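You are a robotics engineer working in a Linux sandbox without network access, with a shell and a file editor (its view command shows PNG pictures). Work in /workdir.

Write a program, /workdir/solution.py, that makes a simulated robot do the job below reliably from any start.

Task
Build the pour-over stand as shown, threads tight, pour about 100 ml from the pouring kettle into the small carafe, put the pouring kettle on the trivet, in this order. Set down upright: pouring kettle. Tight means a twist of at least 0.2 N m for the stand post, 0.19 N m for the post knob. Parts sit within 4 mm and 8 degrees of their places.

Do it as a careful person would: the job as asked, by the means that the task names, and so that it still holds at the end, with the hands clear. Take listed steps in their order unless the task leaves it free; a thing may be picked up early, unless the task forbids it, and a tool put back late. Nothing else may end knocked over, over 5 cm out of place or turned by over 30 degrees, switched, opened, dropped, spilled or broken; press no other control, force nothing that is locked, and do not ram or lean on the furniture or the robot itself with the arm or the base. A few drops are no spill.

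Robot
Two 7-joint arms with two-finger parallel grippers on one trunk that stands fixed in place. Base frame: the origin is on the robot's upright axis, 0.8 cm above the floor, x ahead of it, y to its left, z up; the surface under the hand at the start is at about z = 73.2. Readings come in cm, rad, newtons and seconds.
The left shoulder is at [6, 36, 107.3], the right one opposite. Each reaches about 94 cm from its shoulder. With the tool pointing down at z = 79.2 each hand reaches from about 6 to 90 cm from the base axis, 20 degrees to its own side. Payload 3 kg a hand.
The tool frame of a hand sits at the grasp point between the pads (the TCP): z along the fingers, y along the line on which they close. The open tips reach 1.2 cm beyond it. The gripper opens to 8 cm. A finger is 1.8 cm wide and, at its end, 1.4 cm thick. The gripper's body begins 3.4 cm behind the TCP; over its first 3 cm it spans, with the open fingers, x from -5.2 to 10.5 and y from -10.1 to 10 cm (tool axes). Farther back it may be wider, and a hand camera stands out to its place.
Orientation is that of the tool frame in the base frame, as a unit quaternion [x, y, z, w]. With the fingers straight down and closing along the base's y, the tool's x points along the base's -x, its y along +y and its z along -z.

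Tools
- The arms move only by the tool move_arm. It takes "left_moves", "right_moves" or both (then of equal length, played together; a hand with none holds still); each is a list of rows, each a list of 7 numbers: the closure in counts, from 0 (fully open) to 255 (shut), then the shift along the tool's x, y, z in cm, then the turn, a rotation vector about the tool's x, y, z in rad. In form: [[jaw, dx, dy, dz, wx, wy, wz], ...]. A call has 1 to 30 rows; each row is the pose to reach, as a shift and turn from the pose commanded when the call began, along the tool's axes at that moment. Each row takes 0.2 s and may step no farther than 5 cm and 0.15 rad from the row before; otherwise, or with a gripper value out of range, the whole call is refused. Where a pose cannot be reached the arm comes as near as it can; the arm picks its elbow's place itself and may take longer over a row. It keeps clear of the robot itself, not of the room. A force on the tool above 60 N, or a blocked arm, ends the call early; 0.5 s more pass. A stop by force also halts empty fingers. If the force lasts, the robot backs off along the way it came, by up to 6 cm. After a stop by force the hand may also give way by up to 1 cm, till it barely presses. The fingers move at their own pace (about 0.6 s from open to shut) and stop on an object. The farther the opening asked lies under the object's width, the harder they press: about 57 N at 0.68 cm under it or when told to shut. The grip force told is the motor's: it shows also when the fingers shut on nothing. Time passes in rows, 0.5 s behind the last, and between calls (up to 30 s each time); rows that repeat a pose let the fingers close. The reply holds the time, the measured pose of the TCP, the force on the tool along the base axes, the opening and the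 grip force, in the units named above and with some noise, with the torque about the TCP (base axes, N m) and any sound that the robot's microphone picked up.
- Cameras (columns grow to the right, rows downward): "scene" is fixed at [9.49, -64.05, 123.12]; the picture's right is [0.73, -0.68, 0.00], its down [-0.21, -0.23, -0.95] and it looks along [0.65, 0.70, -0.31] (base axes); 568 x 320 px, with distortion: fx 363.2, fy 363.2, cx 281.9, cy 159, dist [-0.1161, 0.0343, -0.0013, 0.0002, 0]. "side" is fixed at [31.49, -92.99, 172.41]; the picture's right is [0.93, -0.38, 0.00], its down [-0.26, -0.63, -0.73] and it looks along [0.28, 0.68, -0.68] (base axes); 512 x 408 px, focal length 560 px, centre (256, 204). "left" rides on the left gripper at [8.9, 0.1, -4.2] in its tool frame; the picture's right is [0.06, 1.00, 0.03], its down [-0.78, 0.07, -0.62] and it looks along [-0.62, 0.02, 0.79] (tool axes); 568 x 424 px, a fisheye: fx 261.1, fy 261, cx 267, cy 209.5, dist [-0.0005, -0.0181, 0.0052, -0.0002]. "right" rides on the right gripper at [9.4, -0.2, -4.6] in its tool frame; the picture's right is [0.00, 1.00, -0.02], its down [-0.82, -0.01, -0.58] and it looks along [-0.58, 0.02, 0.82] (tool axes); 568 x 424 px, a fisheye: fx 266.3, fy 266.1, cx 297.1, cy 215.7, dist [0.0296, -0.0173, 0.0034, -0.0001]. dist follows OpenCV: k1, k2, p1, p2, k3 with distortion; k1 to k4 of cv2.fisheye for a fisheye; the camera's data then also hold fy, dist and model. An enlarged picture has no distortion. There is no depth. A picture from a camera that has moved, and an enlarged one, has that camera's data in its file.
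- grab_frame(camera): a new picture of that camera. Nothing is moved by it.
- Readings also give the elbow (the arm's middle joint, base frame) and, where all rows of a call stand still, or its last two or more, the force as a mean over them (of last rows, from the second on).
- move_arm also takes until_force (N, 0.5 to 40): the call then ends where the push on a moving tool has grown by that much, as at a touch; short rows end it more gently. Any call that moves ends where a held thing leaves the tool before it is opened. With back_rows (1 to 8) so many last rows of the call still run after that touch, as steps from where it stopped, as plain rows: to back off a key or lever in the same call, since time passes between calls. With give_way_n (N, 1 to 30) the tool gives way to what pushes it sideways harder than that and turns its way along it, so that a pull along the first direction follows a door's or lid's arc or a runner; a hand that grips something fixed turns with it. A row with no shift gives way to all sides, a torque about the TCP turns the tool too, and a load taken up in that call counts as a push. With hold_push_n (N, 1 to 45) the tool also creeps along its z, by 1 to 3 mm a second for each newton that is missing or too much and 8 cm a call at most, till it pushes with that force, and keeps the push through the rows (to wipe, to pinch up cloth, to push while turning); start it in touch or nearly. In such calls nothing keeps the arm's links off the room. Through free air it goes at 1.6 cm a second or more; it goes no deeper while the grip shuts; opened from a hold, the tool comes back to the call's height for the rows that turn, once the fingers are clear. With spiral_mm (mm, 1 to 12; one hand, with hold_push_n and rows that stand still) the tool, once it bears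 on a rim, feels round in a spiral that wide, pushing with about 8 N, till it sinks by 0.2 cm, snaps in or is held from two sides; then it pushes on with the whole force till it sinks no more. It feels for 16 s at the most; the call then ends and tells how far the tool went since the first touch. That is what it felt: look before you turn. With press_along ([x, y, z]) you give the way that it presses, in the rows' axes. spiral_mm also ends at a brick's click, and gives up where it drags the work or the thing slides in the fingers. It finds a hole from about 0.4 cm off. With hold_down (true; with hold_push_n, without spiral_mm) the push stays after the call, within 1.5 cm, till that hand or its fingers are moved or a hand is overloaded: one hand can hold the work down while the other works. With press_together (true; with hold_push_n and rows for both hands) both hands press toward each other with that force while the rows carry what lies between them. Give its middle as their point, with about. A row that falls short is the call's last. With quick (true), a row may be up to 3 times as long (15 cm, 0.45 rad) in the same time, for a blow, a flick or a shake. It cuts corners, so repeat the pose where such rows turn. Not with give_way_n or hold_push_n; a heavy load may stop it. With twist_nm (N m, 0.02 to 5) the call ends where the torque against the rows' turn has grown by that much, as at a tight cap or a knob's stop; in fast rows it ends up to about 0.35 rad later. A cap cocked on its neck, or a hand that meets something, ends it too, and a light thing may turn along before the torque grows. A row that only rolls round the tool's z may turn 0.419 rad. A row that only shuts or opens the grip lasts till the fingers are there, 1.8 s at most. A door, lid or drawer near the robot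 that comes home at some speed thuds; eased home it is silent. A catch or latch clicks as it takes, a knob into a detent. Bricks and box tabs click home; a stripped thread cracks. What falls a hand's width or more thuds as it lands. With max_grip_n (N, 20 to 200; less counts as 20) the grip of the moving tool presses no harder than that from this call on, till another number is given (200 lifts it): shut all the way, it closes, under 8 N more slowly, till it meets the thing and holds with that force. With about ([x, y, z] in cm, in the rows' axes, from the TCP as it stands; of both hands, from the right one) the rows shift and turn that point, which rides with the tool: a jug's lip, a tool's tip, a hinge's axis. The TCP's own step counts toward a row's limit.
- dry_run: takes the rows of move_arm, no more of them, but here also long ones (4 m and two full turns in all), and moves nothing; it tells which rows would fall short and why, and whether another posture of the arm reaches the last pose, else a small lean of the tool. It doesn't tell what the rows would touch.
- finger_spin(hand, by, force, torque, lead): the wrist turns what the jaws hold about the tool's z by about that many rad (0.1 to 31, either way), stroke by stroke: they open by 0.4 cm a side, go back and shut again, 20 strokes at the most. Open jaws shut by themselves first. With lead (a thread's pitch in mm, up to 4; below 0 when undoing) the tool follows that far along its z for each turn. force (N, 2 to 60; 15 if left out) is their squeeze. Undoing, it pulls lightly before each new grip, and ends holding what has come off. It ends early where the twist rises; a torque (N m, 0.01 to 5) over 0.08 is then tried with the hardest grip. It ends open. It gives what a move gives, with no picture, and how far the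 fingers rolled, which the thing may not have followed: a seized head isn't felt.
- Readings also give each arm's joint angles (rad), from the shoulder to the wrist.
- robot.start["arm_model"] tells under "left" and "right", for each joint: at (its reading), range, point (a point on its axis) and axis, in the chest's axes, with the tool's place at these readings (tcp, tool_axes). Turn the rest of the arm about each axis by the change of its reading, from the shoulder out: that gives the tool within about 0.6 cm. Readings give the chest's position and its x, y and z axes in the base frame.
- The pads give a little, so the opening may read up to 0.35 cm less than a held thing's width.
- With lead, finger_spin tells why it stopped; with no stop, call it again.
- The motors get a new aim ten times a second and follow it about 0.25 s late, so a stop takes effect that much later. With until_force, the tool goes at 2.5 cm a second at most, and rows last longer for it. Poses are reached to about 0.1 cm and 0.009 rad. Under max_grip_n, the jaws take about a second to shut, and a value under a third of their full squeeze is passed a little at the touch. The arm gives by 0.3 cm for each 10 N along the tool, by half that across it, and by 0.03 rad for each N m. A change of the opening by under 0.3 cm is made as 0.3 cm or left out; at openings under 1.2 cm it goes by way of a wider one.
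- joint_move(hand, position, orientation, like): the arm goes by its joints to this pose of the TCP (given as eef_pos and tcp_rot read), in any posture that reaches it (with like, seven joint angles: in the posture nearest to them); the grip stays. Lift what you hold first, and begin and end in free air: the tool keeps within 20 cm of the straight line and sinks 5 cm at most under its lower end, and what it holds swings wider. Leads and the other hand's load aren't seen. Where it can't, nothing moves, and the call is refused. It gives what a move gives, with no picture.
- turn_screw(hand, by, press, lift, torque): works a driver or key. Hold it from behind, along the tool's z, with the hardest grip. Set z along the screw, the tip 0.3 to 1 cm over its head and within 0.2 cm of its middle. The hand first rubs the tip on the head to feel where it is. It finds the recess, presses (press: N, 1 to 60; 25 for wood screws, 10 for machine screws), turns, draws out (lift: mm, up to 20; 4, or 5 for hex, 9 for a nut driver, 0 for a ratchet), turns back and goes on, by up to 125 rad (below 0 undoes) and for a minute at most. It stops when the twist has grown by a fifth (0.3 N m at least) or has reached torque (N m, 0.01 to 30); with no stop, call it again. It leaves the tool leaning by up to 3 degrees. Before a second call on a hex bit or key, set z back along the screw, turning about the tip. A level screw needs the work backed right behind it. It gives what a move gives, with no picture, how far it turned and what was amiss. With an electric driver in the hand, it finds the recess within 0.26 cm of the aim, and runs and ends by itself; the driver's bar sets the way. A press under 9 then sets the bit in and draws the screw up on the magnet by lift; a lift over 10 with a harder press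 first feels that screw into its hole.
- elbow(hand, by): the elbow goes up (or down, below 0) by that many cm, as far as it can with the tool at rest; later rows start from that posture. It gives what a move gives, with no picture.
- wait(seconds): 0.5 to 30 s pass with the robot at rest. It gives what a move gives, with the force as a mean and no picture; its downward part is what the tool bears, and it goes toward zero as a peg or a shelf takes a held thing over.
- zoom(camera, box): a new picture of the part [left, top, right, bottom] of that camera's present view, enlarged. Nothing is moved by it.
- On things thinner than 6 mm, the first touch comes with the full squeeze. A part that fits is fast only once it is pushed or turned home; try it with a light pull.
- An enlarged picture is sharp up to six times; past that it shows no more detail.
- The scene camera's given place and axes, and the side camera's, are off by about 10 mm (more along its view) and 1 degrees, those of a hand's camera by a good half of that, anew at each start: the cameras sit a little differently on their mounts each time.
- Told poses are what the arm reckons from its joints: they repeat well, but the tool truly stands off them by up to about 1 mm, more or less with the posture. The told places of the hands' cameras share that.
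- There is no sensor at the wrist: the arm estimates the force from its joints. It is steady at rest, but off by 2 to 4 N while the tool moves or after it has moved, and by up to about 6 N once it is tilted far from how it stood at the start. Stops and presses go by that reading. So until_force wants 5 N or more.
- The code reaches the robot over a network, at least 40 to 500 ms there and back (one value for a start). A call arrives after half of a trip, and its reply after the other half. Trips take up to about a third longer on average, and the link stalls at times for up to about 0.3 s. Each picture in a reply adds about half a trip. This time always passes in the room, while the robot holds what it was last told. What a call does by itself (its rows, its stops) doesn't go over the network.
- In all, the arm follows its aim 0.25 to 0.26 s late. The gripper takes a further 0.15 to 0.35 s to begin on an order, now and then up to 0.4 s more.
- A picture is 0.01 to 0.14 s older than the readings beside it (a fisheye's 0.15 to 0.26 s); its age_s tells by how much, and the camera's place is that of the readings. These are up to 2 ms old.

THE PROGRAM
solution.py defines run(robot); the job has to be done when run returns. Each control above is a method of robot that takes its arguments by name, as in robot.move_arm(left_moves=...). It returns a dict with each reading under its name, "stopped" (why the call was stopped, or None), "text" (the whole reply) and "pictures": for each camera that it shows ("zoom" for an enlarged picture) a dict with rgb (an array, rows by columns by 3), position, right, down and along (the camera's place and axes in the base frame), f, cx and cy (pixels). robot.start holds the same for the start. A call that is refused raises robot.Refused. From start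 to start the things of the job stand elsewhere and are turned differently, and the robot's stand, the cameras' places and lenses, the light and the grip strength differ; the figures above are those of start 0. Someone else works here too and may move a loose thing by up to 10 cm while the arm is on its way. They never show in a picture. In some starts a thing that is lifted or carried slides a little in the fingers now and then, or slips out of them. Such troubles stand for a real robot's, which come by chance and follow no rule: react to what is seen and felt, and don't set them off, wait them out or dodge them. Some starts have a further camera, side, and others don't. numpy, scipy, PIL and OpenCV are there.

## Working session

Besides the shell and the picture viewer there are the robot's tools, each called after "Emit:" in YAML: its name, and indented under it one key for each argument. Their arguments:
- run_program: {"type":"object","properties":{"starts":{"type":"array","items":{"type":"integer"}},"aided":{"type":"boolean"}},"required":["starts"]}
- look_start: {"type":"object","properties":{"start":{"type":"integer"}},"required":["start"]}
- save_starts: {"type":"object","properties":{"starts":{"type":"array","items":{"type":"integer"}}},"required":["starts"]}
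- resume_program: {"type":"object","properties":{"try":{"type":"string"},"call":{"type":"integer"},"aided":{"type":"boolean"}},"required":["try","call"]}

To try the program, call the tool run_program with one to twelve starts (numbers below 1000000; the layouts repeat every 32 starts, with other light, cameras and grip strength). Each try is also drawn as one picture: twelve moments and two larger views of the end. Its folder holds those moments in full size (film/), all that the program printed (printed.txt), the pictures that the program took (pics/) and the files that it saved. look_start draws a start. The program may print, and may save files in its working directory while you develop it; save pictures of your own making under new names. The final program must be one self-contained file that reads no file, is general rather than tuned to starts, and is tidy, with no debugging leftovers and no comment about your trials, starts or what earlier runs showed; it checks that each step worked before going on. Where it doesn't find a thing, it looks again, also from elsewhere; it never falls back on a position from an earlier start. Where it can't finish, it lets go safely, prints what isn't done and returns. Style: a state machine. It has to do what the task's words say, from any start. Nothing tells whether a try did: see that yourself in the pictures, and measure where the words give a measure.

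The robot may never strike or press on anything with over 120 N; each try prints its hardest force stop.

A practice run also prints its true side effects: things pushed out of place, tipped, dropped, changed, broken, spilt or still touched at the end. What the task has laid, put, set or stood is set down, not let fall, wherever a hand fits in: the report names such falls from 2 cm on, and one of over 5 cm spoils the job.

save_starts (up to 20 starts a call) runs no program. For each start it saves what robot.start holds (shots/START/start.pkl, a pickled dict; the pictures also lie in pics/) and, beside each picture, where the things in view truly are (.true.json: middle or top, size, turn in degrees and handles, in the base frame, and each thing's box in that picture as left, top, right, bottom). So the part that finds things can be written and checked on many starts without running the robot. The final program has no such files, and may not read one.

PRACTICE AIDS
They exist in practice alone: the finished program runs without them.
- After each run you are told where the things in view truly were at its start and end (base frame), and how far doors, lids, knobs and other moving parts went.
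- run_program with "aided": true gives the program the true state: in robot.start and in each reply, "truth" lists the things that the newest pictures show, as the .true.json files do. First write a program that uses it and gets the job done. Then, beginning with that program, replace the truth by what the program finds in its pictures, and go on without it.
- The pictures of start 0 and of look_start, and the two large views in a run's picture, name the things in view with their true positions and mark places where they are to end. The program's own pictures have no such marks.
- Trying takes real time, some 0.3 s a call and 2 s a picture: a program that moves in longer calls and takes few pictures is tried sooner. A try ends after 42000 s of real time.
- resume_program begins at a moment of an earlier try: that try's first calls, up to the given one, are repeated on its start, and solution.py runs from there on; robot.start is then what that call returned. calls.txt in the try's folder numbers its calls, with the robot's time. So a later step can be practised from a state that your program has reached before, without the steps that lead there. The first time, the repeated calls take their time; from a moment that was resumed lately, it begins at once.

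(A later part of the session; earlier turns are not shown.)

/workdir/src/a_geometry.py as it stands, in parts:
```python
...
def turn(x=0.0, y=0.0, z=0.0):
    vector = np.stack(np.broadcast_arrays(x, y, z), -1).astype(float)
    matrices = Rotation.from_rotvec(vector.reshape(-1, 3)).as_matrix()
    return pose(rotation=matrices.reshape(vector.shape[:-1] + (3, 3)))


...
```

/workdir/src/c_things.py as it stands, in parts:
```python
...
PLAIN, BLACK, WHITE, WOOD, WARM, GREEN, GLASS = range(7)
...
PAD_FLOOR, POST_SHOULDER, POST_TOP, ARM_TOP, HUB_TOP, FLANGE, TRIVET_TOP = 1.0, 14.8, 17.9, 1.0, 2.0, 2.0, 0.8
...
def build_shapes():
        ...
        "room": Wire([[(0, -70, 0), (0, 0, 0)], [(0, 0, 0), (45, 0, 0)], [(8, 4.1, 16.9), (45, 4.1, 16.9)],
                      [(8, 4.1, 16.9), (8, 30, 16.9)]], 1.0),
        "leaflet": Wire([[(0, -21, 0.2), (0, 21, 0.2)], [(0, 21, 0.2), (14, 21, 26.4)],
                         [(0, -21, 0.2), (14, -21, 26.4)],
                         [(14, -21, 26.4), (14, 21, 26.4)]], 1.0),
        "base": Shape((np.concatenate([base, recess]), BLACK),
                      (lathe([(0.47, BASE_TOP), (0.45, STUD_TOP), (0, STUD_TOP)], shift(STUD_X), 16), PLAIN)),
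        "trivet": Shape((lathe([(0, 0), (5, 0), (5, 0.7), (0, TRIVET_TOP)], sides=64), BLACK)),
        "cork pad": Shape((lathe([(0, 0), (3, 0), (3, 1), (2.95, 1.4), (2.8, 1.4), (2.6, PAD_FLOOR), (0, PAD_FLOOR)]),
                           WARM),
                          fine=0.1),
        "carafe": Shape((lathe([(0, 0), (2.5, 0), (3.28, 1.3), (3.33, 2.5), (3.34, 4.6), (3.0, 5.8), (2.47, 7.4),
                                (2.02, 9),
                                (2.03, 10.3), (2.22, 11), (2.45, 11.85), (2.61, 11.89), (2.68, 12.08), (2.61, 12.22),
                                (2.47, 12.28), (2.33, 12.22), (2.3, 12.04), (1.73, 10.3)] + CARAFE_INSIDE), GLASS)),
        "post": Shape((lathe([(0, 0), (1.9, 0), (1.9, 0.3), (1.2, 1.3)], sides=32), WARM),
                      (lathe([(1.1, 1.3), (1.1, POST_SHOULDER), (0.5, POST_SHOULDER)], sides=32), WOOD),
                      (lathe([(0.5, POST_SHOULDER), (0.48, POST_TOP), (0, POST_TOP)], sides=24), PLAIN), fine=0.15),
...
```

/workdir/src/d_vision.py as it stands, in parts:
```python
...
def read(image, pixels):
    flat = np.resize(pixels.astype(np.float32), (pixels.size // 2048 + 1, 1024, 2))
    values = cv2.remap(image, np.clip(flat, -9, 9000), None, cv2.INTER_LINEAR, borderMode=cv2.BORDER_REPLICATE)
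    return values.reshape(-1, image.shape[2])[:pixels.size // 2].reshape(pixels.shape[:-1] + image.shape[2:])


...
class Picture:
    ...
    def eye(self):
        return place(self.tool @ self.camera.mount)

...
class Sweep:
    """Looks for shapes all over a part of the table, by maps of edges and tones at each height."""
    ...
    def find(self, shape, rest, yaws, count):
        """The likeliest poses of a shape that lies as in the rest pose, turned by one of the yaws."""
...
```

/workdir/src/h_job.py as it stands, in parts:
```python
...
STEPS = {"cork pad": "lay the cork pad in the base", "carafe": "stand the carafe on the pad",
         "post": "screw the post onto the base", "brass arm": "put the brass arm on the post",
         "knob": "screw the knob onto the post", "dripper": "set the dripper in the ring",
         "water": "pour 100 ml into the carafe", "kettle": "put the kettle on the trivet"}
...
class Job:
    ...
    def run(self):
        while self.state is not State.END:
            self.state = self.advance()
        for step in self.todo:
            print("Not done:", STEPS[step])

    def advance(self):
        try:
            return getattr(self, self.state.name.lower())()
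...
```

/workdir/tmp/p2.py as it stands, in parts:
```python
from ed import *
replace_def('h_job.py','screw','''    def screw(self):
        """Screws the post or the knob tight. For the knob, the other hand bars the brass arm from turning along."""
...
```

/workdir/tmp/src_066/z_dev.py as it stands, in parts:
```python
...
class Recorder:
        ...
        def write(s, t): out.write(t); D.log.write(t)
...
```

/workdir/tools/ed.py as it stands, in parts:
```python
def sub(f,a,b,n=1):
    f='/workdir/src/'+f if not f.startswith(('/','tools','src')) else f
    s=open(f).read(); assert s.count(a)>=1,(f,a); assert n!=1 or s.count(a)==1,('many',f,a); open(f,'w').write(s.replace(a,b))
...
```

```bash
cd /workdir && python - <<'EOF'
import re
def join(f,frag):
    """joins the short wrapped fragment line with the line after it"""
    p='/workdir/src/'+f; L=open(p).read().split('\n'); i=[k for k,l in enumerate(L) if l.strip()==frag]; assert len(i)==1,(frag,i); i=i[0]
    L[i:i+2]=[L[i]+' '+L[i+1].strip()]; open(p,'w').write('\n'.join(L))
join('c_things.py','(2.02, 9),'); join('c_things.py','[(0, -21, 0.2), (14, -21, 26.4)],'); join('e_kinematics.py','(0, 6, -7, 4.7),'); join('f_scene.py','*tool @ turn(y=[-0.25, -0.1, 0.1, 0.25]) @ hold,')
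EOF
PYTHONPATH=tools python - <<'EOF'
from ed import *
import re
p='/workdir/src/f_scene.py'; s=open(p).read()
s,n=re.subn(r'return Sweep\(pictures, near - span, near \+ span, near\[2\], 0.8, 1.1\)\.find\(self.shapes\[name\], np.eye\(4\), yaws,\s+4\)','sweep = Sweep(pictures, near - span, near + span, near[2], 0.8, 1.1)\n            return sweep.find(self.shapes[name], np.eye(4), yaws, 4)',s); assert n==1; open(p,'w').write(s)
p='/workdir/src/c_things.py'; s=open(p).read()
s,n=re.subn(r'\(2.6, PAD_FLOOR\), \(0, PAD_FLOOR\)\]\),\s+WARM\),\s+fine=0.1\)','(2.6, PAD_FLOOR),\n                                  (0, PAD_FLOOR)]), WARM), fine=0.1)',s); assert n==1; open(p,'w').write(s)
EOF
python tools/wrap.py; cat src/d_vision.py
```

```text
 11), (2.45, 11.85), (2.61, 11.89), (2.68, 12.08), ⏎ (2.61, 12.22),
from c_things import *


# ---------------------------------------------------------------- pictures

OPPONENT = np.array([[1 / 3, 1 / 3, 1 / 3], [1, -1, 0], [0.5, 0.5, -1]], np.float32)


def camera_pose(shot):
    return frame(shot["position"], shot["along"], shot["right"])


def through_lens(shot, points):
    """Pixels of points given in the camera's frame."""
    flat = points[..., :2] / np.maximum(points[..., 2:], 1e-3)
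    if shot.get("model") == "fisheye":
        radius = norm(points[..., :2]) + 1e-9
        angle = np.arctan2(radius, points[..., 2])
        flat = points[..., :2] * (angle * np.polyval([*shot["dist"][::-1], 1], angle ** 2) / radius)[..., None]
    return flat * [shot["f"], shot.get("fy", shot["f"])] + [shot["cx"], shot["cy"]]


def read(image, pixels):
    flat = np.resize(pixels.astype(np.float32), (pixels.size // 2048 + 1, 1024, 2))
    values = cv2.remap(image, np.clip(flat, -9, 9000), None, cv2.INTER_LINEAR, borderMode=cv2.BORDER_REPLICATE)
    return values.reshape(-1, image.shape[2])[:pixels.size // 2].reshape(pixels.shape[:-1] + image.shape[2:])


def ramp(value, zero, one):
    return np.clip((value - zero) / (one - zero), 0, 1)


class Camera:
    """A hand's camera: where it is said to sit on the tool, and where it does sit."""

    def __init__(self, shot, tool):
        self.shot = shot
        self.told = self.mount = inverse(tool) @ camera_pose(shot)

    def box(self, tool, points):
        """The square part of the view that holds the points, or None if they are out of view."""
        pixels = through_lens(self.shot, apply(inverse(tool @ self.mount), points))
        size = self.shot["rgb"].shape[1::-1]
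        low, high = np.clip(pixels.min(0), 0, size), np.clip(pixels.max(0), 0, size)
        return [int(v) for v in (*low, *high)] if min(high - low) > 8 else None


class Picture:
    """A picture from a hand's camera, with that hand's opening and the balls round the other arm at the time."""

    def __init__(self, shot, camera, gap, other_arm):
        self.shot, self.camera, self.gap, self.other_arm, self.made = shot, camera, gap, other_arm, {}
        self.tool, self.table_colour = camera_pose(shot) @ inverse(camera.told), None

    @property
    def eye(self):
        return place(self.tool @ self.camera.mount)

    def project(self, points):
        return through_lens(self.shot, apply(inverse(self.tool @ self.camera.mount), points))

    def pixel(self, points):
        """The size of a pixel at these points."""
        local = apply(inverse(self.tool @ self.camera.mount), points)
        far = norm(local) if self.shot.get("model") else np.maximum(local[..., 2], 0.6 * norm(local))
        return np.median(far) / self.shot["f"]

    def holds(self, points):
        pixels = self.project(points)
        return np.all((pixels > 2) & (pixels < np.array(self.shot["rgb"].shape[1::-1]) - 3), -1)

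    def shows(self, points):
        """Which points lie in the picture and not behind the hand's own body or fingers."""
        eye = place(self.camera.mount)
        ray = apply(inverse(self.tool), points) - eye
        seen = self.holds(points) & (unit(ray) @ self.camera.mount[:3, 2] > 0.52)
        for x in (1.05, 0, -1.05):
            share = (x - eye[0]) / np.minimum(ray[..., 0], -1e-6)
            out, z = abs(eye[1] + ray[..., 1] * share) - self.gap / 2, eye[2] + ray[..., 2] * share
            finger = (out > ramp(z, -0.8, -1.0) - 0.12) & (out < 1.4 + 1.1 * ramp(z, -0.4, -2.1))
            seen &= (share > 1) | (z > 1.3) | ((z > -3.0) & ~finger)
        return seen

    def colours(self, blur):
        """Lightness, redness and yellowness on a log scale, blurred by about that many pixels."""
        key = "colours", round(2 * np.log2(max(blur, 0.7)))
        if key not in self.made:
            logs = np.log(self.shot["rgb"].astype(np.float32) + 20) @ OPPONENT.T
            self.made[key] = cv2.GaussianBlur(logs, (0, 0), 2 ** (key[1] / 2))
        return self.made[key]

    def edge_field(self, width):
        """The way that edges run, as a vector of the doubled angle, spread over about that many pixels."""
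        key = "edges", round(2 * np.log2(max(width, 1)))
        if key not in self.made:
            width = 2 ** (key[1] / 2)
            dy, dx = np.gradient(self.colours(width / 4), axis=(0, 1))
            tensor = np.stack([(dx * dx - dy * dy).sum(-1), (2 * dx * dy).sum(-1), (dx * dx + dy * dy).sum(-1)], -1)
            tensor = cv2.GaussianBlur(tensor / np.sqrt(tensor[..., 2:] + 1e-6), (0, 0), width / 1.6)
            self.made[key] = tensor[..., :2] / (tensor[..., 2:] + 0.04 / width)
        return self.made[key]

    def edginess(self, points, tangents, slack):
        """From -1 to 1, how much the picture has edges along the tangents within the slack (cm) of the points."""
        pixels = self.project(points)
        run = unit(self.project(points + 0.1 * tangents) - pixels)
        field = read(self.edge_field(slack / self.pixel(points)), pixels)
        return field[..., 0] * (run[..., 1] ** 2 - run[..., 0] ** 2) - 2 * field[..., 1] * run[..., 0] * run[..., 1]

    def match(self, points, tangents, reach):
        """For contour points: the way across, how far that way the best edge lies, and how clear it is."""
        across = unit(np.cross(points - self.eye, tangents))
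        along = unit(np.cross(across, points - self.eye))
        pixel = self.pixel(points)
        reach = max(reach, 2.5 * pixel)
        step = reach / 7
        offsets = np.arange(-9, 10) * step
        blur = max(0.7, 0.5 * step / pixel)
        lanes = np.array([-2, 0, 2])[:, None, None, None]
        strips = points + along * lanes * blur * pixel + across * offsets[:, None, None]
        colours = read(self.colours(blur), self.project(strips))
        jump = norm(np.gradient(colours.mean(0), axis=0)) * 2.5 * blur * pixel / step
        drift = norm(colours[2] - colours[0]) * 0.6
        clarity = jump ** 2 / (jump ** 2 + 6 * drift ** 2 + 0.035 ** 2)
        peak = (jump[1:-1] > jump[:-2]) & (jump[1:-1] >= jump[2:])
        merit = (clarity * np.sqrt(jump) * np.exp(-(offsets[:, None] / reach) ** 2))[1:-1] * peak
        best, each = merit.argmax(0) + 1, np.arange(len(points))
        before, top, after = (jump[best + k, each] for k in (-1, 0, 1))
        offset = offsets[best] + step * np.clip(0.5 * (after - before) / (2 * top - before - after + 1e-9), -0.5, 0.5)
        return across, offset, clarity[best, each] * peak.any(0)

    def gauge(self, spots):
        """Notes how the table looks, from spots of which a good part are bare. Tones are judged against that."""
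        colours = read(self.colours(1), self.project(spots[self.shows(spots)]))
        if len(colours) < 20:
            colours = self.colours(1).reshape(-1, 3)
        self.table_colour = np.median(colours[colours[:, 2] >= np.median(colours[:, 2])], 0)

    def tones(self, points):
        """From 0 to 1, how much the colour at each point is of each tone."""
        light, red, yellow = np.moveaxis(read(self.colours(0.12 / self.pixel(points)), self.project(points)), -1, 0)
        table = self.table_colour
        light, pale = light - table[0], ramp(yellow / table[2], 0.8, 0.55)
        return np.stack([0 * light, ramp(light, 0.0, -0.25) * pale, ramp(light, -0.25, 0.1) * pale,
                         ramp(light, -0.05, -0.3) * ramp(red - table[1], -0.05, 0.05)
                         * ramp(yellow / table[2], 0.25, 0.45),
                         ramp(light, -0.7, -0.4) * (1 - pale), ramp(red, 0.02, -0.1),
                         ramp(yellow / table[2], 0.97, 0.85) * ramp(light, -0.6, -0.35) * ramp(light, 0.35, 0.2)], -1)


# ---------------------------------------------------------------- fitting shapes to pictures

def in_sight(picture, points, covers):
    """Which points the picture shows, clear of the other arm and of the (shape, pose) covers."""
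    (middles,), radii = picture.other_arm
    rays = (points - picture.eye)[:, None]
    nearest = np.clip(np.sum(rays * (middles - picture.eye), -1) / norm(rays) ** 2, 0, 1)
    seen = picture.shows(points) & np.all(norm(picture.eye + rays * nearest[..., None] - middles) > radii, 1)
    for shape, at in covers:
        back = inverse(at)
        seen[seen] = ~shape.hides(apply(back, points[seen] + 0.7 * unit(picture.eye - points[seen])),
                                  apply(back, picture.eye))
    return seen


def sight_edges(picture, shape, at, reach, covers):
    """The shape's contour points in sight, with the way across, the offset and clarity of their edges, and weights."""
    points, tangents, weight = shape.contour(apply(inverse(at), picture.eye))
    points, tangents = apply(at, points), tangents @ at[:3, :3].T
    weight = weight * norm(np.cross(unit(points - picture.eye), tangents))
    seen = in_sight(picture, points, covers)
    if seen.sum() < 8:
        return None
    return points[seen], *picture.match(points[seen], tangents[seen], reach), weight[seen]


def levers(points, across, axes):
    """How a small shift and turn in the given frame moves the points across their edges."""
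    points, across = apply(inverse(axes), points), across @ axes[:3, :3]
    return np.concatenate([across, np.cross(points, across)], -1)


def nudge(change):
    return pose(change[:3]) @ turn(*change[3:])


def robust_solve(rows, spread_of, so_far):
    """The change that best explains the (levers, offsets, weights, tolerance) rows, within the given spreads."""
    lever, offset, weight, tolerance = (np.concatenate(v) for v in zip(*rows))
    stiffness, change = 1 / np.maximum(spread_of, 1e-5) ** 2, np.zeros(len(so_far))
    for widen in (2, 1.5, 1, 1, 1):
        trust = weight / (1 + ((offset - lever @ change) / (widen * tolerance)) ** 2) ** 2
        change = np.linalg.solve(lever.T @ (lever * trust[:, None]) + np.diag(stiffness),
                                 lever.T @ (trust * offset) - stiffness * so_far)
    return change


def fit(shape, at, pictures, freedom, covers=(), axes=None, reaches=(0.8, 0.4, 0.2, 0.12)):
    """The pose near the given one whose contours best meet the pictures' edges; freedom is its spread in the axes."""
    axes, moved = pose(apply(at, shape.middle)) if axes is None else axes, np.zeros(6)
    relative = inverse(axes) @ at
    for reach in reaches:
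        rows = []
        for picture in pictures:
            if edges := sight_edges(picture, shape, axes @ relative, reach, covers):
                points, across, offset, clarity, weight = edges
                pixel = picture.pixel(points)
                rows.append((levers(points, across, axes), offset, weight * clarity / (0.1 + pixel) ** 2,
                             np.full(len(points), max(0.5 * reach, pixel))))
        if rows:
            change = robust_solve(rows, np.array(freedom), moved)
            axes, moved = axes @ nudge(change), moved + change
    return axes @ relative


def likeliest(shape, poses, offsets, pictures, count):
    """Of the poses, each shifted by the best of the offsets, those whose contours meet the most edges."""
    scores = np.zeros((len(poses), len(offsets)))
    for score, at in zip(scores, poses):
        for picture in pictures:
            points, tangents, weight = shape.contour(apply(inverse(at), picture.eye))
            points, tangents = apply(at, points), tangents @ at[:3, :3].T
            seen = np.flatnonzero(picture.shows(points))[::len(points) // 200 + 1]
            if len(seen) > 8:
                edginess = picture.edginess(points[seen] + offsets[:, None], tangents[seen], 0.3)
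                score += edginess @ weight[seen] / weight[seen].sum()
    best = np.argsort(-scores.max(1))[:count]
    return pose(offsets[scores[best].argmax(1)]) @ poses[best]


def support(shape, at, pictures, covers=()):
    """The shares of the shape's contours and of its tones that the pictures bear out, or None if it is out of sight."""
    met, whole, toned = 0, 0, []
    for picture in pictures:
        if edges := sight_edges(picture, shape, at, 0.2, covers):
            points, _, offset, clarity, weight = edges
            met += weight @ (ramp(clarity, 0.15, 0.65) * ramp(abs(offset) - picture.pixel(points), 0.14, 0.04))
            whole += weight.sum()
        if edges and picture.table_colour is not None:
            points, tones = shape.patches(apply(inverse(at), picture.eye))
            points = apply(at, points)
            seen = in_sight(picture, points, covers)
            if seen.any():
                toned.extend(picture.tones(points[seen])[np.arange(seen.sum()), tones[seen]])
    return (met / whole, np.mean(toned or 1)) if whole else None


def calibrate(finger_pictures, shape=None, at=None, pictures=()):
    """Sets the cameras' mounts by the look of their own fingers and of one thing, and gives that thing's pose."""
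    cameras = list(dict.fromkeys(picture.camera for picture in finger_pictures))
    spreads = np.concatenate([[1, 1, 1, 0.02, 0.02, 0.02] * len(cameras), [3, 3, 3, 0, 0, 0.2]])

    def row(picture, points, across, offset, weight, tolerance, of_thing=0):
        lever, first = np.zeros((len(points), len(spreads))), 6 * cameras.index(picture.camera)
        lever[:, first:first + 6], lever[:, -6:] = -levers(points, across, picture.tool), of_thing
        return lever, offset, weight, np.full(len(points), tolerance)

    for reach in (0.2, 0.15, 0.1, 0.07, 0.07):
        rows = []
        for picture in finger_pictures:
            points, tangents, _ = finger_wire(picture.gap).edges
            points, tangents = apply(picture.tool, points), tangents @ picture.tool[:3, :3].T
            across, offset, clarity = picture.match(points, tangents, reach)
            rows.append(row(picture, points, across, offset, clarity * picture.holds(points) / 0.03 ** 2, 0.5 * reach))
        for picture in pictures:
            if edges := sight_edges(picture, shape, at, 4 * reach, ()):
                points, across, offset, clarity, weight = edges
                rows.append(row(picture, points, across, offset, weight * clarity / 0.3 ** 2, 2 * reach,
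                                levers(points, across, at)))
        change = robust_solve(rows, spreads, 0 * spreads).reshape(-1, 6)
        for camera, its_change in zip(cameras, change):
            camera.mount = nudge(its_change) @ camera.mount
        at = at if shape is None else at @ nudge(change[-1])
    for picture in (*finger_pictures, *pictures):
        picture.made.clear()
    return at


def rough_mount(finger_pictures):
    """Shifts a camera's mount till its fingers lie about where its pictures show them."""
    shifts = np.mgrid[-1.5:1.6:0.25, -1.2:1.3:0.12, -1.5:1.6:0.12].reshape(3, -1).T
    score = 0
    for picture in finger_pictures:
        points, tangents, _ = (v[::3] for v in finger_wire(picture.gap).edges)
        held = picture.holds(apply(picture.tool, points))
        score += picture.edginess(apply(picture.tool, points[held] - shifts[:, None]),
                                  tangents[held] @ picture.tool[:3, :3].T, 0.14).sum(1)
    camera = finger_pictures[0].camera
    camera.mount = pose(shifts[np.argmax(score)]) @ camera.mount


class Sweep:
    """Looks for shapes all over a part of the table, by maps of edges and tones at each height."""

    def __init__(self, pictures, low, high, floor, step=0.4, slack=0.5):
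        self.pictures, self.step, self.slack, self.levels = pictures, step, slack, {}
        self.grid = np.moveaxis(np.mgrid[low[0]:high[0]:step, low[1]:high[1]:step, floor:floor + 1:2][..., 0], 0, -1)

    def level(self, height):
        if height not in self.levels:
            points, total, count = self.grid + UP * height, np.zeros(self.grid.shape[:2] + (9,)), 0.3
            for picture in self.pictures:
                seen = picture.shows(points)
                if seen.any():
                    ways = [picture.edginess(points[seen], heading(k * np.pi / 4), self.slack) for k in range(4)]
                    total[seen] += np.c_[(ways[0] - ways[2]) / 2, (ways[1] - ways[3]) / 2, picture.tones(points[seen])]
                    count += seen[..., None]
            self.levels[height] = np.moveaxis(total / count, -1, 0).astype(np.float32)
        return self.levels[height]

    def _gather(self, points, channels, weights):
        total = np.zeros(self.grid.shape[:2], np.float32)
        for point, channel, weight in zip(points, channels, weights):
            i, j = np.round(point[:2] / self.step).astype(int)
            layer = self.level(round(point[2]))[channel]
            source = layer[max(i, 0):i if i < 0 else None, max(j, 0):j if j < 0 else None]
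            total[max(-i, 0):-i if i > 0 else None, max(-j, 0):-j if j > 0 else None] += np.float32(weight) * source
        return total

    def find(self, shape, rest, yaws, count):
        """The likeliest poses of a shape that lies as in the rest pose, turned by one of the yaws."""
        above = apply(inverse(rest), UP * 300)
        points, tangents, weight = shape.contour(above)
        some = np.searchsorted(np.cumsum(weight), (np.arange(70) + 0.5) / 70 * weight.sum())
        spots, tones = shape.patches(above)
        few = slice(None, None, len(spots) // 30 + 1)
        scores = []
        for at in turn(z=yaws) @ rest:
            run = tangents[some] @ at[:3, :3].T
            score = self._gather(np.tile(apply(at, points[some]), (2, 1)), np.repeat([0, 1], 70),
                                 np.r_[run[:, 0] ** 2 - run[:, 1] ** 2, 2 * run[:, 0] * run[:, 1]] / 70)
            if len(spots):
                score *= 0.3 + self._gather(apply(at, spots[few]), tones[few] + 2, np.ones(30)) / len(spots[few])
            scores.append(score)
        scores = np.array(scores)
        best = np.argpartition(-scores, 2000, None)[:2000]
        found = []
        for k, i, j in zip(*np.unravel_index(best[np.argsort(-scores.flat[best])], scores.shape)):
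            if len(found) < count and all(norm(self.grid[i, j] - p) > 2 or abs(wrap(yaws[k] - y)) > 0.6
                                          for p, y in found):
                found.append((self.grid[i, j], yaws[k]))
        return [pose(p) @ turn(z=y) @ rest for p, y in found]


def water_levels(now, empty):
    """Compares two (picture, carafe's pose). Tells whether the floor has turned blue with water, and gives volumes (ml)
    with how well the far edge of a calm surface shows at each as the topmost change."""
    heights = np.arange(0.35, 8, 0.04)
    radii = np.interp(heights, *np.transpose(CARAFE_INSIDE[-2::-1])[::-1])

    def edges_and_floor(picture, carafe):
        away = place(carafe) - picture.eye
        ways = heading(np.arctan2(away[1], away[0]) + np.linspace(-1, 1, 31))
        arcs = place(carafe) + UP * heights[:, None, None] + ways * radii[:, None, None]
        disc = place(carafe) + UP * heights[0] + np.r_[ways, -ways] * np.linspace(0.5, 1.7, 4)[:, None, None]
        colours = picture.colours(0.04 / picture.pixel(arcs))
        under, over, floor = (read(colours, picture.project(points))
                              for points in (arcs - 0.11 * UP, arcs + 0.11 * UP, disc))
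        return under - over, np.median(floor, (0, 1)) - np.median(over[heights > 5], (0, 1))

    (edges, floor), (old_edges, old_floor) = edges_and_floor(*now), edges_and_floor(*empty)
    light, red, yellow = np.moveaxis(edges - old_edges, -1, 0)
    change = 0.6 * abs(light) - red - yellow - 0.3 * ndimage.maximum_filter1d(norm(old_edges), 5, 0)
    merit = ndimage.gaussian_filter1d((0.7 * ramp(change, 0.02, 0.09) + 0.3 * ramp(change, 0.02, 0.4)).mean(1), 1.5)
    higher = np.r_[np.maximum.accumulate(merit[::-1])[::-1][10:], np.zeros(10)]
    return sum((old_floor - floor)[1:]) > 0.065, np.cumsum(np.pi * radii ** 2 * 0.04), merit - higher
```

```bash
cd /workdir && PYTHONPATH=tools python - <<'EOF'
from ed import *
p='/workdir/src/c_things.py'; L=open(p).read().split('\n'); i=[k for k,l in enumerate(L) if l.strip()=='(2.61, 12.22),'][0]
L[i:i+2]=[L[i]+' '+L[i+1].strip()]; open(p,'w').write('\n'.join(L))
sub('h_job.py','''        for step in self.todo:
            print("Not done:", STEPS[step])
''','''        for step in self.todo:
            print("Not done:", STEPS[step])
        if not self.todo:
            print(f"All done; the carafe holds about {self.poured:.0f} ml.")
''')
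EOF
python tools/wrap.py; cat >> tools/lint.py <<'EOF'
import symtable,builtins
top=symtable.symtable(s,'s','exec'); known={x.get_name() for x in top.get_symbols() if x.is_assigned() or x.is_imported() or x.is_namespace()}|set(dir(builtins))
def walk(t):
    for x in t.get_symbols():
        if x.is_global() and x.get_name() not in known: print('UNDEFINED',t.get_name(),x.get_name())
    for c in t.get_children(): walk(c)
walk(top)
EOF
python tools/lint.py; sed -n 38,54p src/c_things.py; python tools/build.py dev bad=9; cd tools; python sim.py 4 8 | cut -c1-300
```

```text
12.28), (2.33, 12.22), (2.3, 12.04), (1.73, 10.3)] ⏎ + CARAFE_INSIDE), GLASS)),
2132 lines
unused: ['_', '__post_init__', 'aim', 'check', 'let_go', 'park', 'pick', 'plan', 'screw', 'survey']
  local likeliest {'score'}
  local contour {'eye'}
  local patches {'eye'}
lines >120: 0 >130: 0 max 120
dev words: []
        "leaflet": Wire([[(0, -21, 0.2), (0, 21, 0.2)], [(0, 21, 0.2), (14, 21, 26.4)],
                         [(0, -21, 0.2), (14, -21, 26.4)], [(14, -21, 26.4), (14, 21, 26.4)]], 1.0),
        "base": Shape((np.concatenate([base, recess]), BLACK),
                      (lathe([(0.47, BASE_TOP), (0.45, STUD_TOP), (0, STUD_TOP)], shift(STUD_X), 16), PLAIN)),
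        "trivet": Shape((lathe([(0, 0), (5, 0), (5, 0.7), (0, TRIVET_TOP)], sides=64), BLACK)),
        "cork pad": Shape((lathe([(0, 0), (3, 0), (3, 1), (2.95, 1.4), (2.8, 1.4), (2.6, PAD_FLOOR),
                                  (0, PAD_FLOOR)]), WARM), fine=0.1),
        "carafe": Shape((lathe([(0, 0), (2.5, 0), (3.28, 1.3), (3.33, 2.5), (3.34, 4.6), (3.0, 5.8), (2.47, 7.4),
                                (2.02, 9), (2.03, 10.3), (2.22, 11), (2.45, 11.85), (2.61, 11.89), (2.68, 12.08),
                                (2.61, 12.22), (2.47, 12.28), (2.33, 12.22), (2.3, 12.04), (1.73, 10.3)]
                               + CARAFE_INSIDE), GLASS)),
        "post": Shape((lathe([(0, 0), (1.9, 0), (1.9, 0.3), (1.2, 1.3)], sides=32), WARM),
                      (lathe([(1.1, 1.3), (1.1, POST_SHOULDER), (0.5, POST_SHOULDER)], sides=32), WOOD),
                      (lathe([(0.5, POST_SHOULDER), (0.48, POST_TOP), (0, POST_TOP)], sides=24), PLAIN), fine=0.15),
        "brass arm": Shape((np.concatenate([ring[:1], blade, ring[::-1]]), WARM),
                           (lathe([(1.3, ARM_TOP), (1.3, HUB_TOP), (0.62, HUB_TOP), (0.56, 0)], sides=32), WARM),
                           fine=0.15),
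2224 lines
4 base:Lv(20)0.0 cork:R2.4 cara:L2.0 drip:Lv(6)10.5 post:Lv(19)9.4 post:L1.8 bras:L1.9 knob:L2.6 stop3.0@135/27/0 drip:L1.7 kett:R3.2 view3.2 | swing 153 cpu 28
8 cork:R2.2 cara:R1.6 post:Rv(6)13.3 post:R1.7 bras:R1.6 knob:R2.1 stop4.5@105/3/-15 drip:R2.1 kett:R3.3 view3.3 | swing 112 cpu 23
```

Emit:
run_program:
  starts: [180,181,192,193,194,195,199,201,205,209]
  aided: true

```text
start 180: the program ran to its end; ended at 1039 s after 529 calls; force stops 0; side effects: none; picture: runs/067_start180/film.png
truly, at the start (base frame, cm): cork pad middle [90.1, -14.4, 74.0], turned 64.0 degrees; small carafe middle [71.5, 7.6, 79.5], turned -120.0 degrees; brass arm middle [75.4, -40.9, 74.3], turned -25.0 degrees; cone dripper middle [83.3, 2.6, 76.9], turned -122.0 degrees; stand post middle [71.9, -6.0, 74.7], turned -179.0 degrees; post knob middle [58.4, -20.0, 74.2], turned -94.0 degrees; pouring kettle middle [63.3, -47.5, 78.4], turned 164.0 degrees; trivet top [58.8, -32.8, 74.0], turned 168.0 degrees
truly, at the end (base frame, cm): cork pad middle [76.8, -23.2, 75.4], turned 51.0 degrees; small carafe middle [76.7, -23.2, 81.9], turned -148.0 degrees; brass arm middle [74.9, -19.7, 90.8], turned -56.0 degrees; cone dripper middle [77.0, -23.0, 92.2], turned -136.0 degrees; stand post middle [71.8, -15.3, 84.1], turned 111.0 degrees; post knob middle [71.8, -15.3, 92.8], turned -141.0 degrees; pouring kettle middle [59.5, -33.1, 79.2], turned 165.0 degrees; trivet top [58.8, -32.8, 74.0], turned 168.0 degrees
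truly, parts that move: sample box inner wall turns from 90 (shut) to 0 (open) degrees: -0 at the start, -0 to -0 on the way, -0 at the end; sample box wall top turns from 90 (shut) to 0 (open) degrees: -0 at the start, -0 to -0 on the way, -0 at the end; sample box left front ear turns from 90 (shut) to 0 (open) degrees: -0 at the start, -0 to -0 on the way, -0 at the end; sample box front wall turns from 90 (shut) to 0 (open) degrees: -0 at the start, -0 to -0 on the way, -0 at the end; sample box left side turns from 90 (shut) to 0 (open) degrees: -0 at the start, -0 to -0 on the way, -0 at the end; sample box left back ear turns from 90 (shut) to 0 (open) degrees: 0 at the start, 0 to 0 on the way, 0 at the end; sample box right front ear turns from 90 (shut) to 0 (open) degrees: -0 at the start, -0 to -0 on the way, -0 at the end; sample box right side turns from 90 (shut) to 0 (open) degrees: -0 at the start, -0 to -0 on the way, -0 at the end
All done; the carafe holds about 97 ml.
poured 97 cpu 83

start 181: the program ran to its end; ended at 1222 s after 592 calls; force stops 0; side effects: none; picture: runs/067_start181/film.png
truly, at the start (base frame, cm): cork pad middle [66.6, 6.3, 74.4], turned 98.0 degrees; small carafe middle [91.3, 9.5, 79.8], turned 147.0 degrees; brass arm middle [63.8, -9.7, 74.7], turned -112.0 degrees; cone dripper middle [72.5, 18.3, 77.3], turned 47.0 degrees; stand post middle [61.3, 19.4, 74.8], turned 148.0 degrees; post knob middle [77.4, 2.8, 74.6], turned 130.0 degrees; pouring kettle middle [65.2, -42.8, 78.8], turned -32.0 degrees; trivet top [62.0, -26.8, 74.4], turned 161.0 degrees; trivet middle [62.0, -26.8, 74.1], turned -109.0 degrees
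truly, at the end (base frame, cm): cork pad middle [76.1, -13.9, 75.8], turned 97.0 degrees; small carafe middle [76.1, -14.1, 82.3], turned 148.0 degrees; brass arm middle [76.1, -9.9, 91.2], turned -90.0 degrees; cone dripper middle [76.1, -13.8, 92.6], turned 32.0 degrees; stand post middle [76.1, -4.5, 84.4], turned -61.0 degrees; post knob middle [76.1, -4.5, 93.1], turned 104.0 degrees; pouring kettle middle [61.5, -26.5, 79.6], turned -30.0 degrees; trivet top [62.0, -26.8, 74.4], turned 161.0 degrees
truly, parts that move: sample box inner wall turns from 90 (shut) to 0 (open) degrees: -0 at the start, -0 to -0 on the way, -0 at the end; sample box wall top turns from 90 (shut) to 0 (open) degrees: -0 at the start, -0 to -0 on the way, -0 at the end; sample box front wall turns from 90 (shut) to 0 (open) degrees: -0 at the start, -0 to -0 on the way, -0 at the end; sample box left front ear turns from 90 (shut) to 0 (open) degrees: -0 at the start, -0 to -0 on the way, -0 at the end; sample box right front ear turns from 90 (shut) to 0 (open) degrees: -0 at the start, -0 to -0 on the way, -0 at the end; sample box left side turns from 90 (shut) to 0 (open) degrees: -0 at the start, -0 to -0 on the way, -0 at the end; sample box right side turns from 90 (shut) to 0 (open) degrees: -0 at the start, -0 to -0 on the way, -0 at the end
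All done; the carafe holds about 99 ml.
poured 99 cpu 95

start 192: the program ran to its end; ended at 967 s after 572 calls; force stops 0; side effects: none; picture: runs/067_start192/film.png
truly, at the start (base frame, cm): cork pad middle [62.5, 13.9, 73.9], turned -75.0 degrees; small carafe middle [70.0, 16.1, 79.3], turned -132.0 degrees; brass arm middle [59.6, -2.7, 74.2], turned 116.0 degrees; cone dripper middle [81.8, 12.9, 76.7], turned -177.0 degrees; stand post middle [62.5, 27.8, 74.6], turned -170.0 degrees; post knob middle [58.8, 20.1, 74.1], turned -63.0 degrees; pouring kettle middle [76.2, -31.9, 78.3], turned -170.0 degrees; trivet top [71.3, -19.2, 73.9], turned 174.0 degrees
truly, at the end (base frame, cm): cork pad middle [76.9, -4.8, 75.3], turned -27.0 degrees; small carafe middle [77.0, -4.7, 81.8], turned -145.0 degrees; brass arm middle [74.1, -2.1, 90.7], turned -41.0 degrees; cone dripper middle [77.0, -4.6, 92.0], turned -158.0 degrees; stand post middle [70.1, 1.5, 83.9], turned -66.0 degrees; post knob middle [70.1, 1.5, 92.6], turned -89.0 degrees; pouring kettle middle [72.0, -19.1, 79.1], turned -165.0 degrees; trivet top [71.3, -19.2, 73.9], turned 174.0 degrees
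truly, parts that move: sample box inner wall turns from 90 (shut) to 0 (open) degrees: -0 at the start, -0 to -0 on the way, -0 at the end; sample box wall top turns from 90 (shut) to 0 (open) degrees: -0 at the start, -0 to -0 on the way, -0 at the end; sample box front wall turns from 90 (shut) to 0 (open) degrees: -0 at the start, -0 to -0 on the way, -0 at the end; sample box right front ear turns from 90 (shut) to 0 (open) degrees: -0 at the start, -0 to -0 on the way, -0 at the end; sample box left front ear turns from 90 (shut) to 0 (open) degrees: -0 at the start, -0 to -0 on the way, -0 at the end; sample box right side turns from 90 (shut) to 0 (open) degrees: -0 at the start, -0 to -0 on the way, -0 at the end
Trouble in LIFT: the right hand did not arrive: stopped in row 7 (right hand): the held thing left the tool; the commanded pose is now the measured one
All done; the carafe holds about 99 ml.
poured 99 cpu 89

start 193: the program ran to its end; ended at 1043 s after 529 calls; force stops 0; side effects: none; picture: runs/067_start193/film.png
truly, at the start (base frame, cm): cork pad middle [66.8, 25.2, 73.9], turned -93.0 degrees; small carafe middle [73.5, 40.3, 79.4], turned -32.0 degrees; brass arm middle [67.0, 9.7, 74.2], turned -76.0 degrees; cone dripper middle [89.3, 29.6, 76.8], turned -49.0 degrees; stand post middle [72.4, 32.5, 74.7], turned 141.0 degrees; post knob middle [60.7, 35.6, 74.2], turned 170.0 degrees; pouring kettle middle [79.8, -18.2, 78.4], turned -162.0 degrees; trivet top [71.8, -7.6, 74.0], turned -155.0 degrees
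truly, at the end (base frame, cm): cork pad middle [83.1, 8.4, 75.3], turned -113.0 degrees; small carafe middle [83.1, 8.4, 81.9], turned -142.0 degrees; brass arm middle [80.7, 11.4, 90.7], turned -50.0 degrees; cone dripper middle [83.1, 8.5, 92.1], turned -54.0 degrees; stand post middle [77.2, 15.5, 84.0], turned -108.0 degrees; post knob middle [77.2, 15.5, 92.7], turned 158.0 degrees; pouring kettle middle [72.3, -7.2, 79.2], turned -135.0 degrees; trivet top [71.8, -7.6, 74.0], turned -155.0 degrees
truly, parts that move: sample box inner wall turns from 90 (shut) to 0 (open) degrees: -0 at the start, -0 to -0 on the way, -0 at the end; sample box wall top turns from 90 (shut) to 0 (open) degrees: -0 at the start, -0 to -0 on the way, -0 at the end; sample box front wall turns from 90 (shut) to 0 (open) degrees: -0 at the start, -0 to -0 on the way, -0 at the end; sample box right front ear turns from 90 (shut) to 0 (open) degrees: -0 at the start, -0 to -0 on the way, -0 at the end; sample box left front ear turns from 90 (shut) to 0 (open) degrees: -0 at the start, -0 to -0 on the way, -0 at the end; sample box right side turns from 90 (shut) to 0 (open) degrees: -0 at the start, -0 to -0 on the way, -0 at the end
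All done; the carafe holds about 101 ml.
poured 101 cpu 77

start 194: the program ran to its end; ended at 1044 s after 607 calls; force stops 0; side effects: none; picture: runs/067_start194/film.png
truly, at the start (base frame, cm): cork pad middle [81.1, 22.2, 75.1], turned 99.0 degrees; small carafe middle [71.6, 21.5, 80.6], turned -105.0 degrees; brass arm middle [60.2, 0.7, 75.4], turned -90.0 degrees; cone dripper middle [81.3, 12.2, 78.0], turned 119.0 degrees; stand post middle [61.4, 26.7, 75.7], turned 152.0 degrees; post knob middle [58.4, 12.8, 75.4], turned -38.0 degrees; pouring kettle middle [81.6, -25.2, 79.5], turned 174.0 degrees; trivet top [61.4, -20.0, 75.1], turned -160.0 degrees; trivet middle [61.4, -20.0, 74.8], turned -70.0 degrees
truly, at the end (base frame, cm): cork pad middle [71.2, -7.7, 76.5], turned 3.0 degrees; small carafe middle [71.2, -7.5, 83.1], turned 6.0 degrees; brass arm middle [71.9, -3.9, 91.9], turned -100.0 degrees; cone dripper middle [71.2, -7.6, 93.3], turned 93.0 degrees; stand post middle [72.9, 1.4, 85.2], turned 118.0 degrees; post knob middle [72.9, 1.4, 93.9], turned -26.0 degrees; pouring kettle middle [61.9, -19.5, 80.3], turned -148.0 degrees; trivet top [61.4, -20.0, 75.1], turned -160.0 degrees
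truly, parts that move: sample box inner wall turns from 90 (shut) to 0 (open) degrees: -0 at the start, -0 to -0 on the way, -0 at the end; sample box wall top turns from 90 (shut) to 0 (open) degrees: -0 at the start, -0 to -0 on the way, -0 at the end; sample box left front ear turns from 90 (shut) to 0 (open) degrees: -0 at the start, -0 to -0 on the way, -0 at the end; sample box front wall turns from 90 (shut) to 0 (open) degrees: -0 at the start, -0 to -0 on the way, -0 at the end; sample box right front ear turns from 90 (shut) to 0 (open) degrees: -0 at the start, -0 to -0 on the way, -0 at the end; sample box right side turns from 90 (shut) to 0 (open) degrees: -0 at the start, -0 to -0 on the way, -0 at the end
Trouble in SEAT: the carafe did not come to rest in its place
All done; the carafe holds about 98 ml.
poured 98 cpu 98

start 195: the program ran to its end; ended at 884 s after 563 calls; force stops 0; side effects: none; picture: runs/067_start195/film.png
truly, at the start (base frame, cm): cork pad middle [64.7, 41.9, 75.6], turned 124.0 degrees; small carafe middle [67.3, 27.8, 81.0], turned 48.0 degrees; brass arm middle [61.8, 12.7, 75.9], turned -87.0 degrees; cone dripper middle [74.9, 44.2, 78.4], turned -90.0 degrees; stand post middle [52.0, 42.1, 76.2], turned 62.0 degrees; post knob middle [54.9, 34.0, 75.8], turned -155.0 degrees; pouring kettle middle [79.1, -12.0, 80.0], turned 114.0 degrees; trivet top [63.7, -2.0, 75.6], turned -179.0 degrees
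truly, at the end (base frame, cm): cork pad middle [74.3, 11.6, 77.0], turned 100.0 degrees; small carafe middle [74.3, 11.6, 83.5], turned 29.0 degrees; brass arm middle [73.9, 15.6, 92.4], turned -83.0 degrees; cone dripper middle [74.3, 11.8, 93.8], turned -170.0 degrees; stand post middle [73.2, 20.9, 85.6], turned -134.0 degrees; post knob middle [73.2, 20.9, 94.3], turned 166.0 degrees; pouring kettle middle [64.2, -2.4, 80.8], turned 135.0 degrees; trivet top [63.7, -2.0, 75.6], turned -179.0 degrees
truly, parts that move: sample box inner wall turns from 90 (shut) to 0 (open) degrees: -0 at the start, -0 to -0 on the way, -0 at the end; sample box wall top turns from 90 (shut) to 0 (open) degrees: -0 at the start, -0 to -0 on the way, -0 at the end; sample box front wall turns from 90 (shut) to 0 (open) degrees: -0 at the start, -0 to -0 on the way, -0 at the end; sample box left front ear turns from 90 (shut) to 0 (open) degrees: -0 at the start, -0 to -0 on the way, -0 at the end; sample box right front ear turns from 90 (shut) to 0 (open) degrees: -0 at the start, -0 to -0 on the way, -0 at the end
All done; the carafe holds about 108 ml.
poured 108 cpu 92

start 199: the program ran to its end; ended at 1092 s after 662 calls; force stops 0; side effects: none; picture: runs/067_start199/film.png
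truly, at the start (base frame, cm): cork pad middle [52.7, 18.4, 75.3], turned -60.0 degrees; small carafe middle [59.6, 27.1, 80.8], turned 109.0 degrees; brass arm middle [57.6, 5.7, 75.6], turned -65.0 degrees; cone dripper middle [72.7, 29.4, 78.2], turned -89.0 degrees; stand post middle [69.3, 36.7, 75.9], turned -129.0 degrees; post knob middle [67.1, 18.3, 75.6], turned 158.0 degrees; pouring kettle middle [69.1, -24.8, 79.8], turned 7.0 degrees; trivet top [63.6, -10.5, 75.4], turned -167.0 degrees; trivet middle [63.6, -10.5, 75.0], turned -77.0 degrees
truly, at the end (base frame, cm): cork pad middle [73.2, 2.7, 76.7], turned -91.0 degrees; small carafe middle [73.1, 2.7, 83.3], turned 79.0 degrees; brass arm middle [71.1, 6.0, 92.2], turned -62.0 degrees; cone dripper middle [72.9, 2.7, 93.5], turned 138.0 degrees; stand post middle [68.6, 10.8, 85.4], turned -164.0 degrees; post knob middle [68.6, 10.8, 94.1], turned 179.0 degrees; pouring kettle middle [63.0, -10.4, 80.6], turned 0.0 degrees; trivet top [63.6, -10.5, 75.4], turned -167.0 degrees
truly, parts that move: sample box inner wall turns from 90 (shut) to 0 (open) degrees: -0 at the start, -0 to -0 on the way, -0 at the end; sample box wall top turns from 90 (shut) to 0 (open) degrees: -0 at the start, -0 to -0 on the way, -0 at the end; sample box front wall turns from 90 (shut) to 0 (open) degrees: -0 at the start, -0 to -0 on the way, -0 at the end; sample box left front ear turns from 90 (shut) to 0 (open) degrees: -0 at the start, -0 to -0 on the way, -0 at the end; sample box right front ear turns from 90 (shut) to 0 (open) degrees: -0 at the start, -0 to -0 on the way, -0 at the end; sample box right side turns from 90 (shut) to 0 (open) degrees: -0 at the start, -0 to -0 on the way, -0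 at the end; sample box left side turns from 90 (shut) to 0 (open) degrees: -0 at the start, -0 to -0 on the way, -0 at the end
Trouble in CARRY: the right hand did not arrive: stopped (right hand): the held thing left the tool; the commanded pose is now the measured one
All done; the carafe holds about 97 ml.
poured 97 cpu 115

start 201: the program ran to its end; ended at 930 s after 517 calls; force stops 0; side effects: none; picture: runs/067_start201/film.png
truly, at the start (base frame, cm): cork pad middle [60.9, -3.4, 75.6], turned -94.0 degrees; small carafe middle [71.5, 6.7, 81.1], turned 127.0 degrees; brass arm middle [57.9, -15.1, 75.9], turned -98.0 degrees; cone dripper middle [87.2, -0.7, 78.5], turned 92.0 degrees; stand post middle [67.4, -2.2, 76.4], turned -33.0 degrees; post knob middle [59.4, 9.4, 75.9], turned -79.0 degrees; pouring kettle middle [73.1, -45.7, 80.1], turned 112.0 degrees; trivet top [58.0, -33.1, 75.7], turned -178.0 degrees; trivet middle [58.0, -33.1, 75.3], turned -88.0 degrees
truly, at the end (base frame, cm): cork pad middle [71.3, -22.9, 77.0], turned -139.0 degrees; small carafe middle [71.2, -22.8, 83.6], turned 73.0 degrees; brass arm middle [73.8, -19.8, 92.4], turned -130.0 degrees; cone dripper middle [71.2, -22.7, 93.8], turned 96.0 degrees; stand post middle [77.2, -15.7, 85.7], turned 97.0 degrees; post knob middle [77.2, -15.7, 94.4], turned -112.0 degrees; pouring kettle middle [58.4, -32.6, 80.9], turned -135.0 degrees; trivet top [58.0, -33.1, 75.7], turned -178.0 degrees
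truly, parts that move: sample box inner wall turns from 90 (shut) to 0 (open) degrees: -0 at the start, -0 to -0 on the way, -0 at the end; sample box wall top turns from 90 (shut) to 0 (open) degrees: -0 at the start, -0 to -0 on the way, -0 at the end; sample box left front ear turns from 90 (shut) to 0 (open) degrees: -0 at the start, -0 to -0 on the way, -0 at the end; sample box front wall turns from 90 (shut) to 0 (open) degrees: -0 at the start, -0 to -0 on the way, -0 at the end; sample box right front ear turns from 90 (shut) to 0 (open) degrees: -0 at the start, -0 to -0 on the way, -0 at the end; sample box right side turns from 90 (shut) to 0 (open) degrees: -0 at the start, -0 to -0 on the way, -0 at the end
All done; the carafe holds about 101 ml.
poured 101 cpu 76

start 205: the program ran to its end; ended at 1382 s after 713 calls; force stops 0; side effects: none; picture: runs/067_start205/film.png
truly, at the start (base frame, cm): cork pad middle [78.7, 22.1, 75.4], turned -175.0 degrees; small carafe middle [72.4, 31.1, 80.8], turned -115.0 degrees; brass arm middle [62.3, 2.2, 75.7], turned -68.0 degrees; cone dripper middle [88.9, 13.0, 78.2], turned -4.0 degrees; stand post middle [67.9, 23.9, 76.1], turned 113.0 degrees; post knob middle [92.4, 30.9, 75.6], turned 142.0 degrees; pouring kettle middle [83.0, -28.6, 79.8], turned -12.0 degrees; trivet top [65.1, -14.7, 75.4], turned 172.0 degrees; trivet middle [65.1, -14.7, 75.1], turned -98.0 degrees; stand base middle [76.2, 2.8, 76.2], turned -90.0 degrees
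truly, at the end (base frame, cm): cork pad middle [76.8, -0.1, 76.8], turned -151.0 degrees; small carafe middle [76.7, -0.2, 83.3], turned 150.0 degrees; brass arm middle [77.2, 3.8, 92.2], turned -95.0 degrees; cone dripper middle [76.8, -0.2, 93.5], turned 86.0 degrees; stand post middle [77.6, 9.1, 85.4], turned -171.0 degrees; post knob middle [77.6, 9.1, 94.1], turned 164.0 degrees; pouring kettle middle [64.4, -14.5, 80.6], turned -15.0 degrees; trivet top [65.1, -14.7, 75.4], turned 172.0 degrees
truly, parts that move: sample box inner wall turns from 90 (shut) to 0 (open) degrees: -0 at the start, -0 to -0 on the way, -0 at the end; sample box wall top turns from 90 (shut) to 0 (open) degrees: -0 at the start, -0 to -0 on the way, -0 at the end; sample box front wall turns from 90 (shut) to 0 (open) degrees: -0 at the start, -0 to -0 on the way, -0 at the end; sample box right front ear turns from 90 (shut) to 0 (open) degrees: -0 at the start, -0 to -0 on the way, -0 at the end; sample box left front ear turns from 90 (shut) to 0 (open) degrees: -0 at the start, -0 to -0 on the way, -0 at the end; sample box right side turns from 90 (shut) to 0 (open) degrees: -0 at the start, -0 to -0 on the way, -0 at the end; sample box left side turns from 90 (shut) to 0 (open) degrees: -0 at the start, -0 to -0 on the way, -0 at the end
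Trouble in LIFT: the left hand did not arrive: stopped in row 8 (left hand): the held thing left the tool; the commanded pose is now the measured one
Trouble in LIFT: the left hand did not arrive: stopped in row 6 (left hand): the held thing left the tool; the commanded pose is now the measured one
All done; the carafe holds about 102 ml.
poured 102 cpu 114

start 209: the program ran to its end; ended at 1095 s after 581 calls; force stops 0; side effects: none; picture: runs/067_start209/film.png
truly, at the start (base frame, cm): cork pad middle [56.6, 36.3, 74.1], turned 106.0 degrees; small carafe middle [61.7, 50.4, 79.5], turned 149.0 degrees; brass arm middle [56.0, 20.5, 74.4], turned -67.0 degrees; cone dripper middle [78.6, 47.6, 76.9], turned -116.0 degrees; stand post middle [50.9, 47.3, 74.5], turned -113.0 degrees; post knob middle [50.7, 41.5, 74.3], turned 124.0 degrees; pouring kettle middle [73.4, -5.9, 78.5], turned -3.0 degrees; trivet top [68.9, 4.9, 74.1], turned -154.0 degrees
truly, at the end (base frame, cm): cork pad middle [73.3, 19.7, 75.5], turned 44.0 degrees; small carafe middle [73.3, 19.7, 82.0], turned 102.0 degrees; brass arm middle [72.4, 23.5, 90.9], turned -77.0 degrees; cone dripper middle [73.2, 19.8, 92.2], turned -164.0 degrees; stand post middle [71.2, 28.8, 84.1], turned -125.0 degrees; post knob middle [71.2, 28.8, 92.8], turned 80.0 degrees; pouring kettle middle [69.5, 4.4, 79.3], turned 135.0 degrees; trivet top [68.9, 4.9, 74.1], turned -154.0 degrees
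truly, parts that move: sample box inner wall turns from 90 (shut) to 0 (open) degrees: -0 at the start, -0 to -0 on the way, -0 at the end; sample box right front ear turns from 90 (shut) to 0 (open) degrees: -0 at the start, -0 to -0 on the way, -0 at the end; sample box wall top turns from 90 (shut) to 0 (open) degrees: -0 at the start, -0 to -0 on the way, -0 at the end; sample box front wall turns from 90 (shut) to 0 (open) degrees: -0 at the start, -0 to -0 on the way, -0 at the end; sample box left front ear turns from 90 (shut) to 0 (open) degrees: -0 at the start, -0 to -0 on the way, -0 at the end; sample box right side turns from 90 (shut) to 0 (open) degrees: -0 at the start, -0 to -0 on the way, -0 at the end; sample box right back ear turns from 90 (shut) to 0 (open) degrees: 0 at the start, 0 to 0 on the way, 0 at the end; sample box back wall turns from 90 (shut) to 0 (open) degrees: -0 at the start, -0 to -0 on the way, -0 at the end
All done; the carafe holds about 102 ml.
poured 102 cpu 82
```

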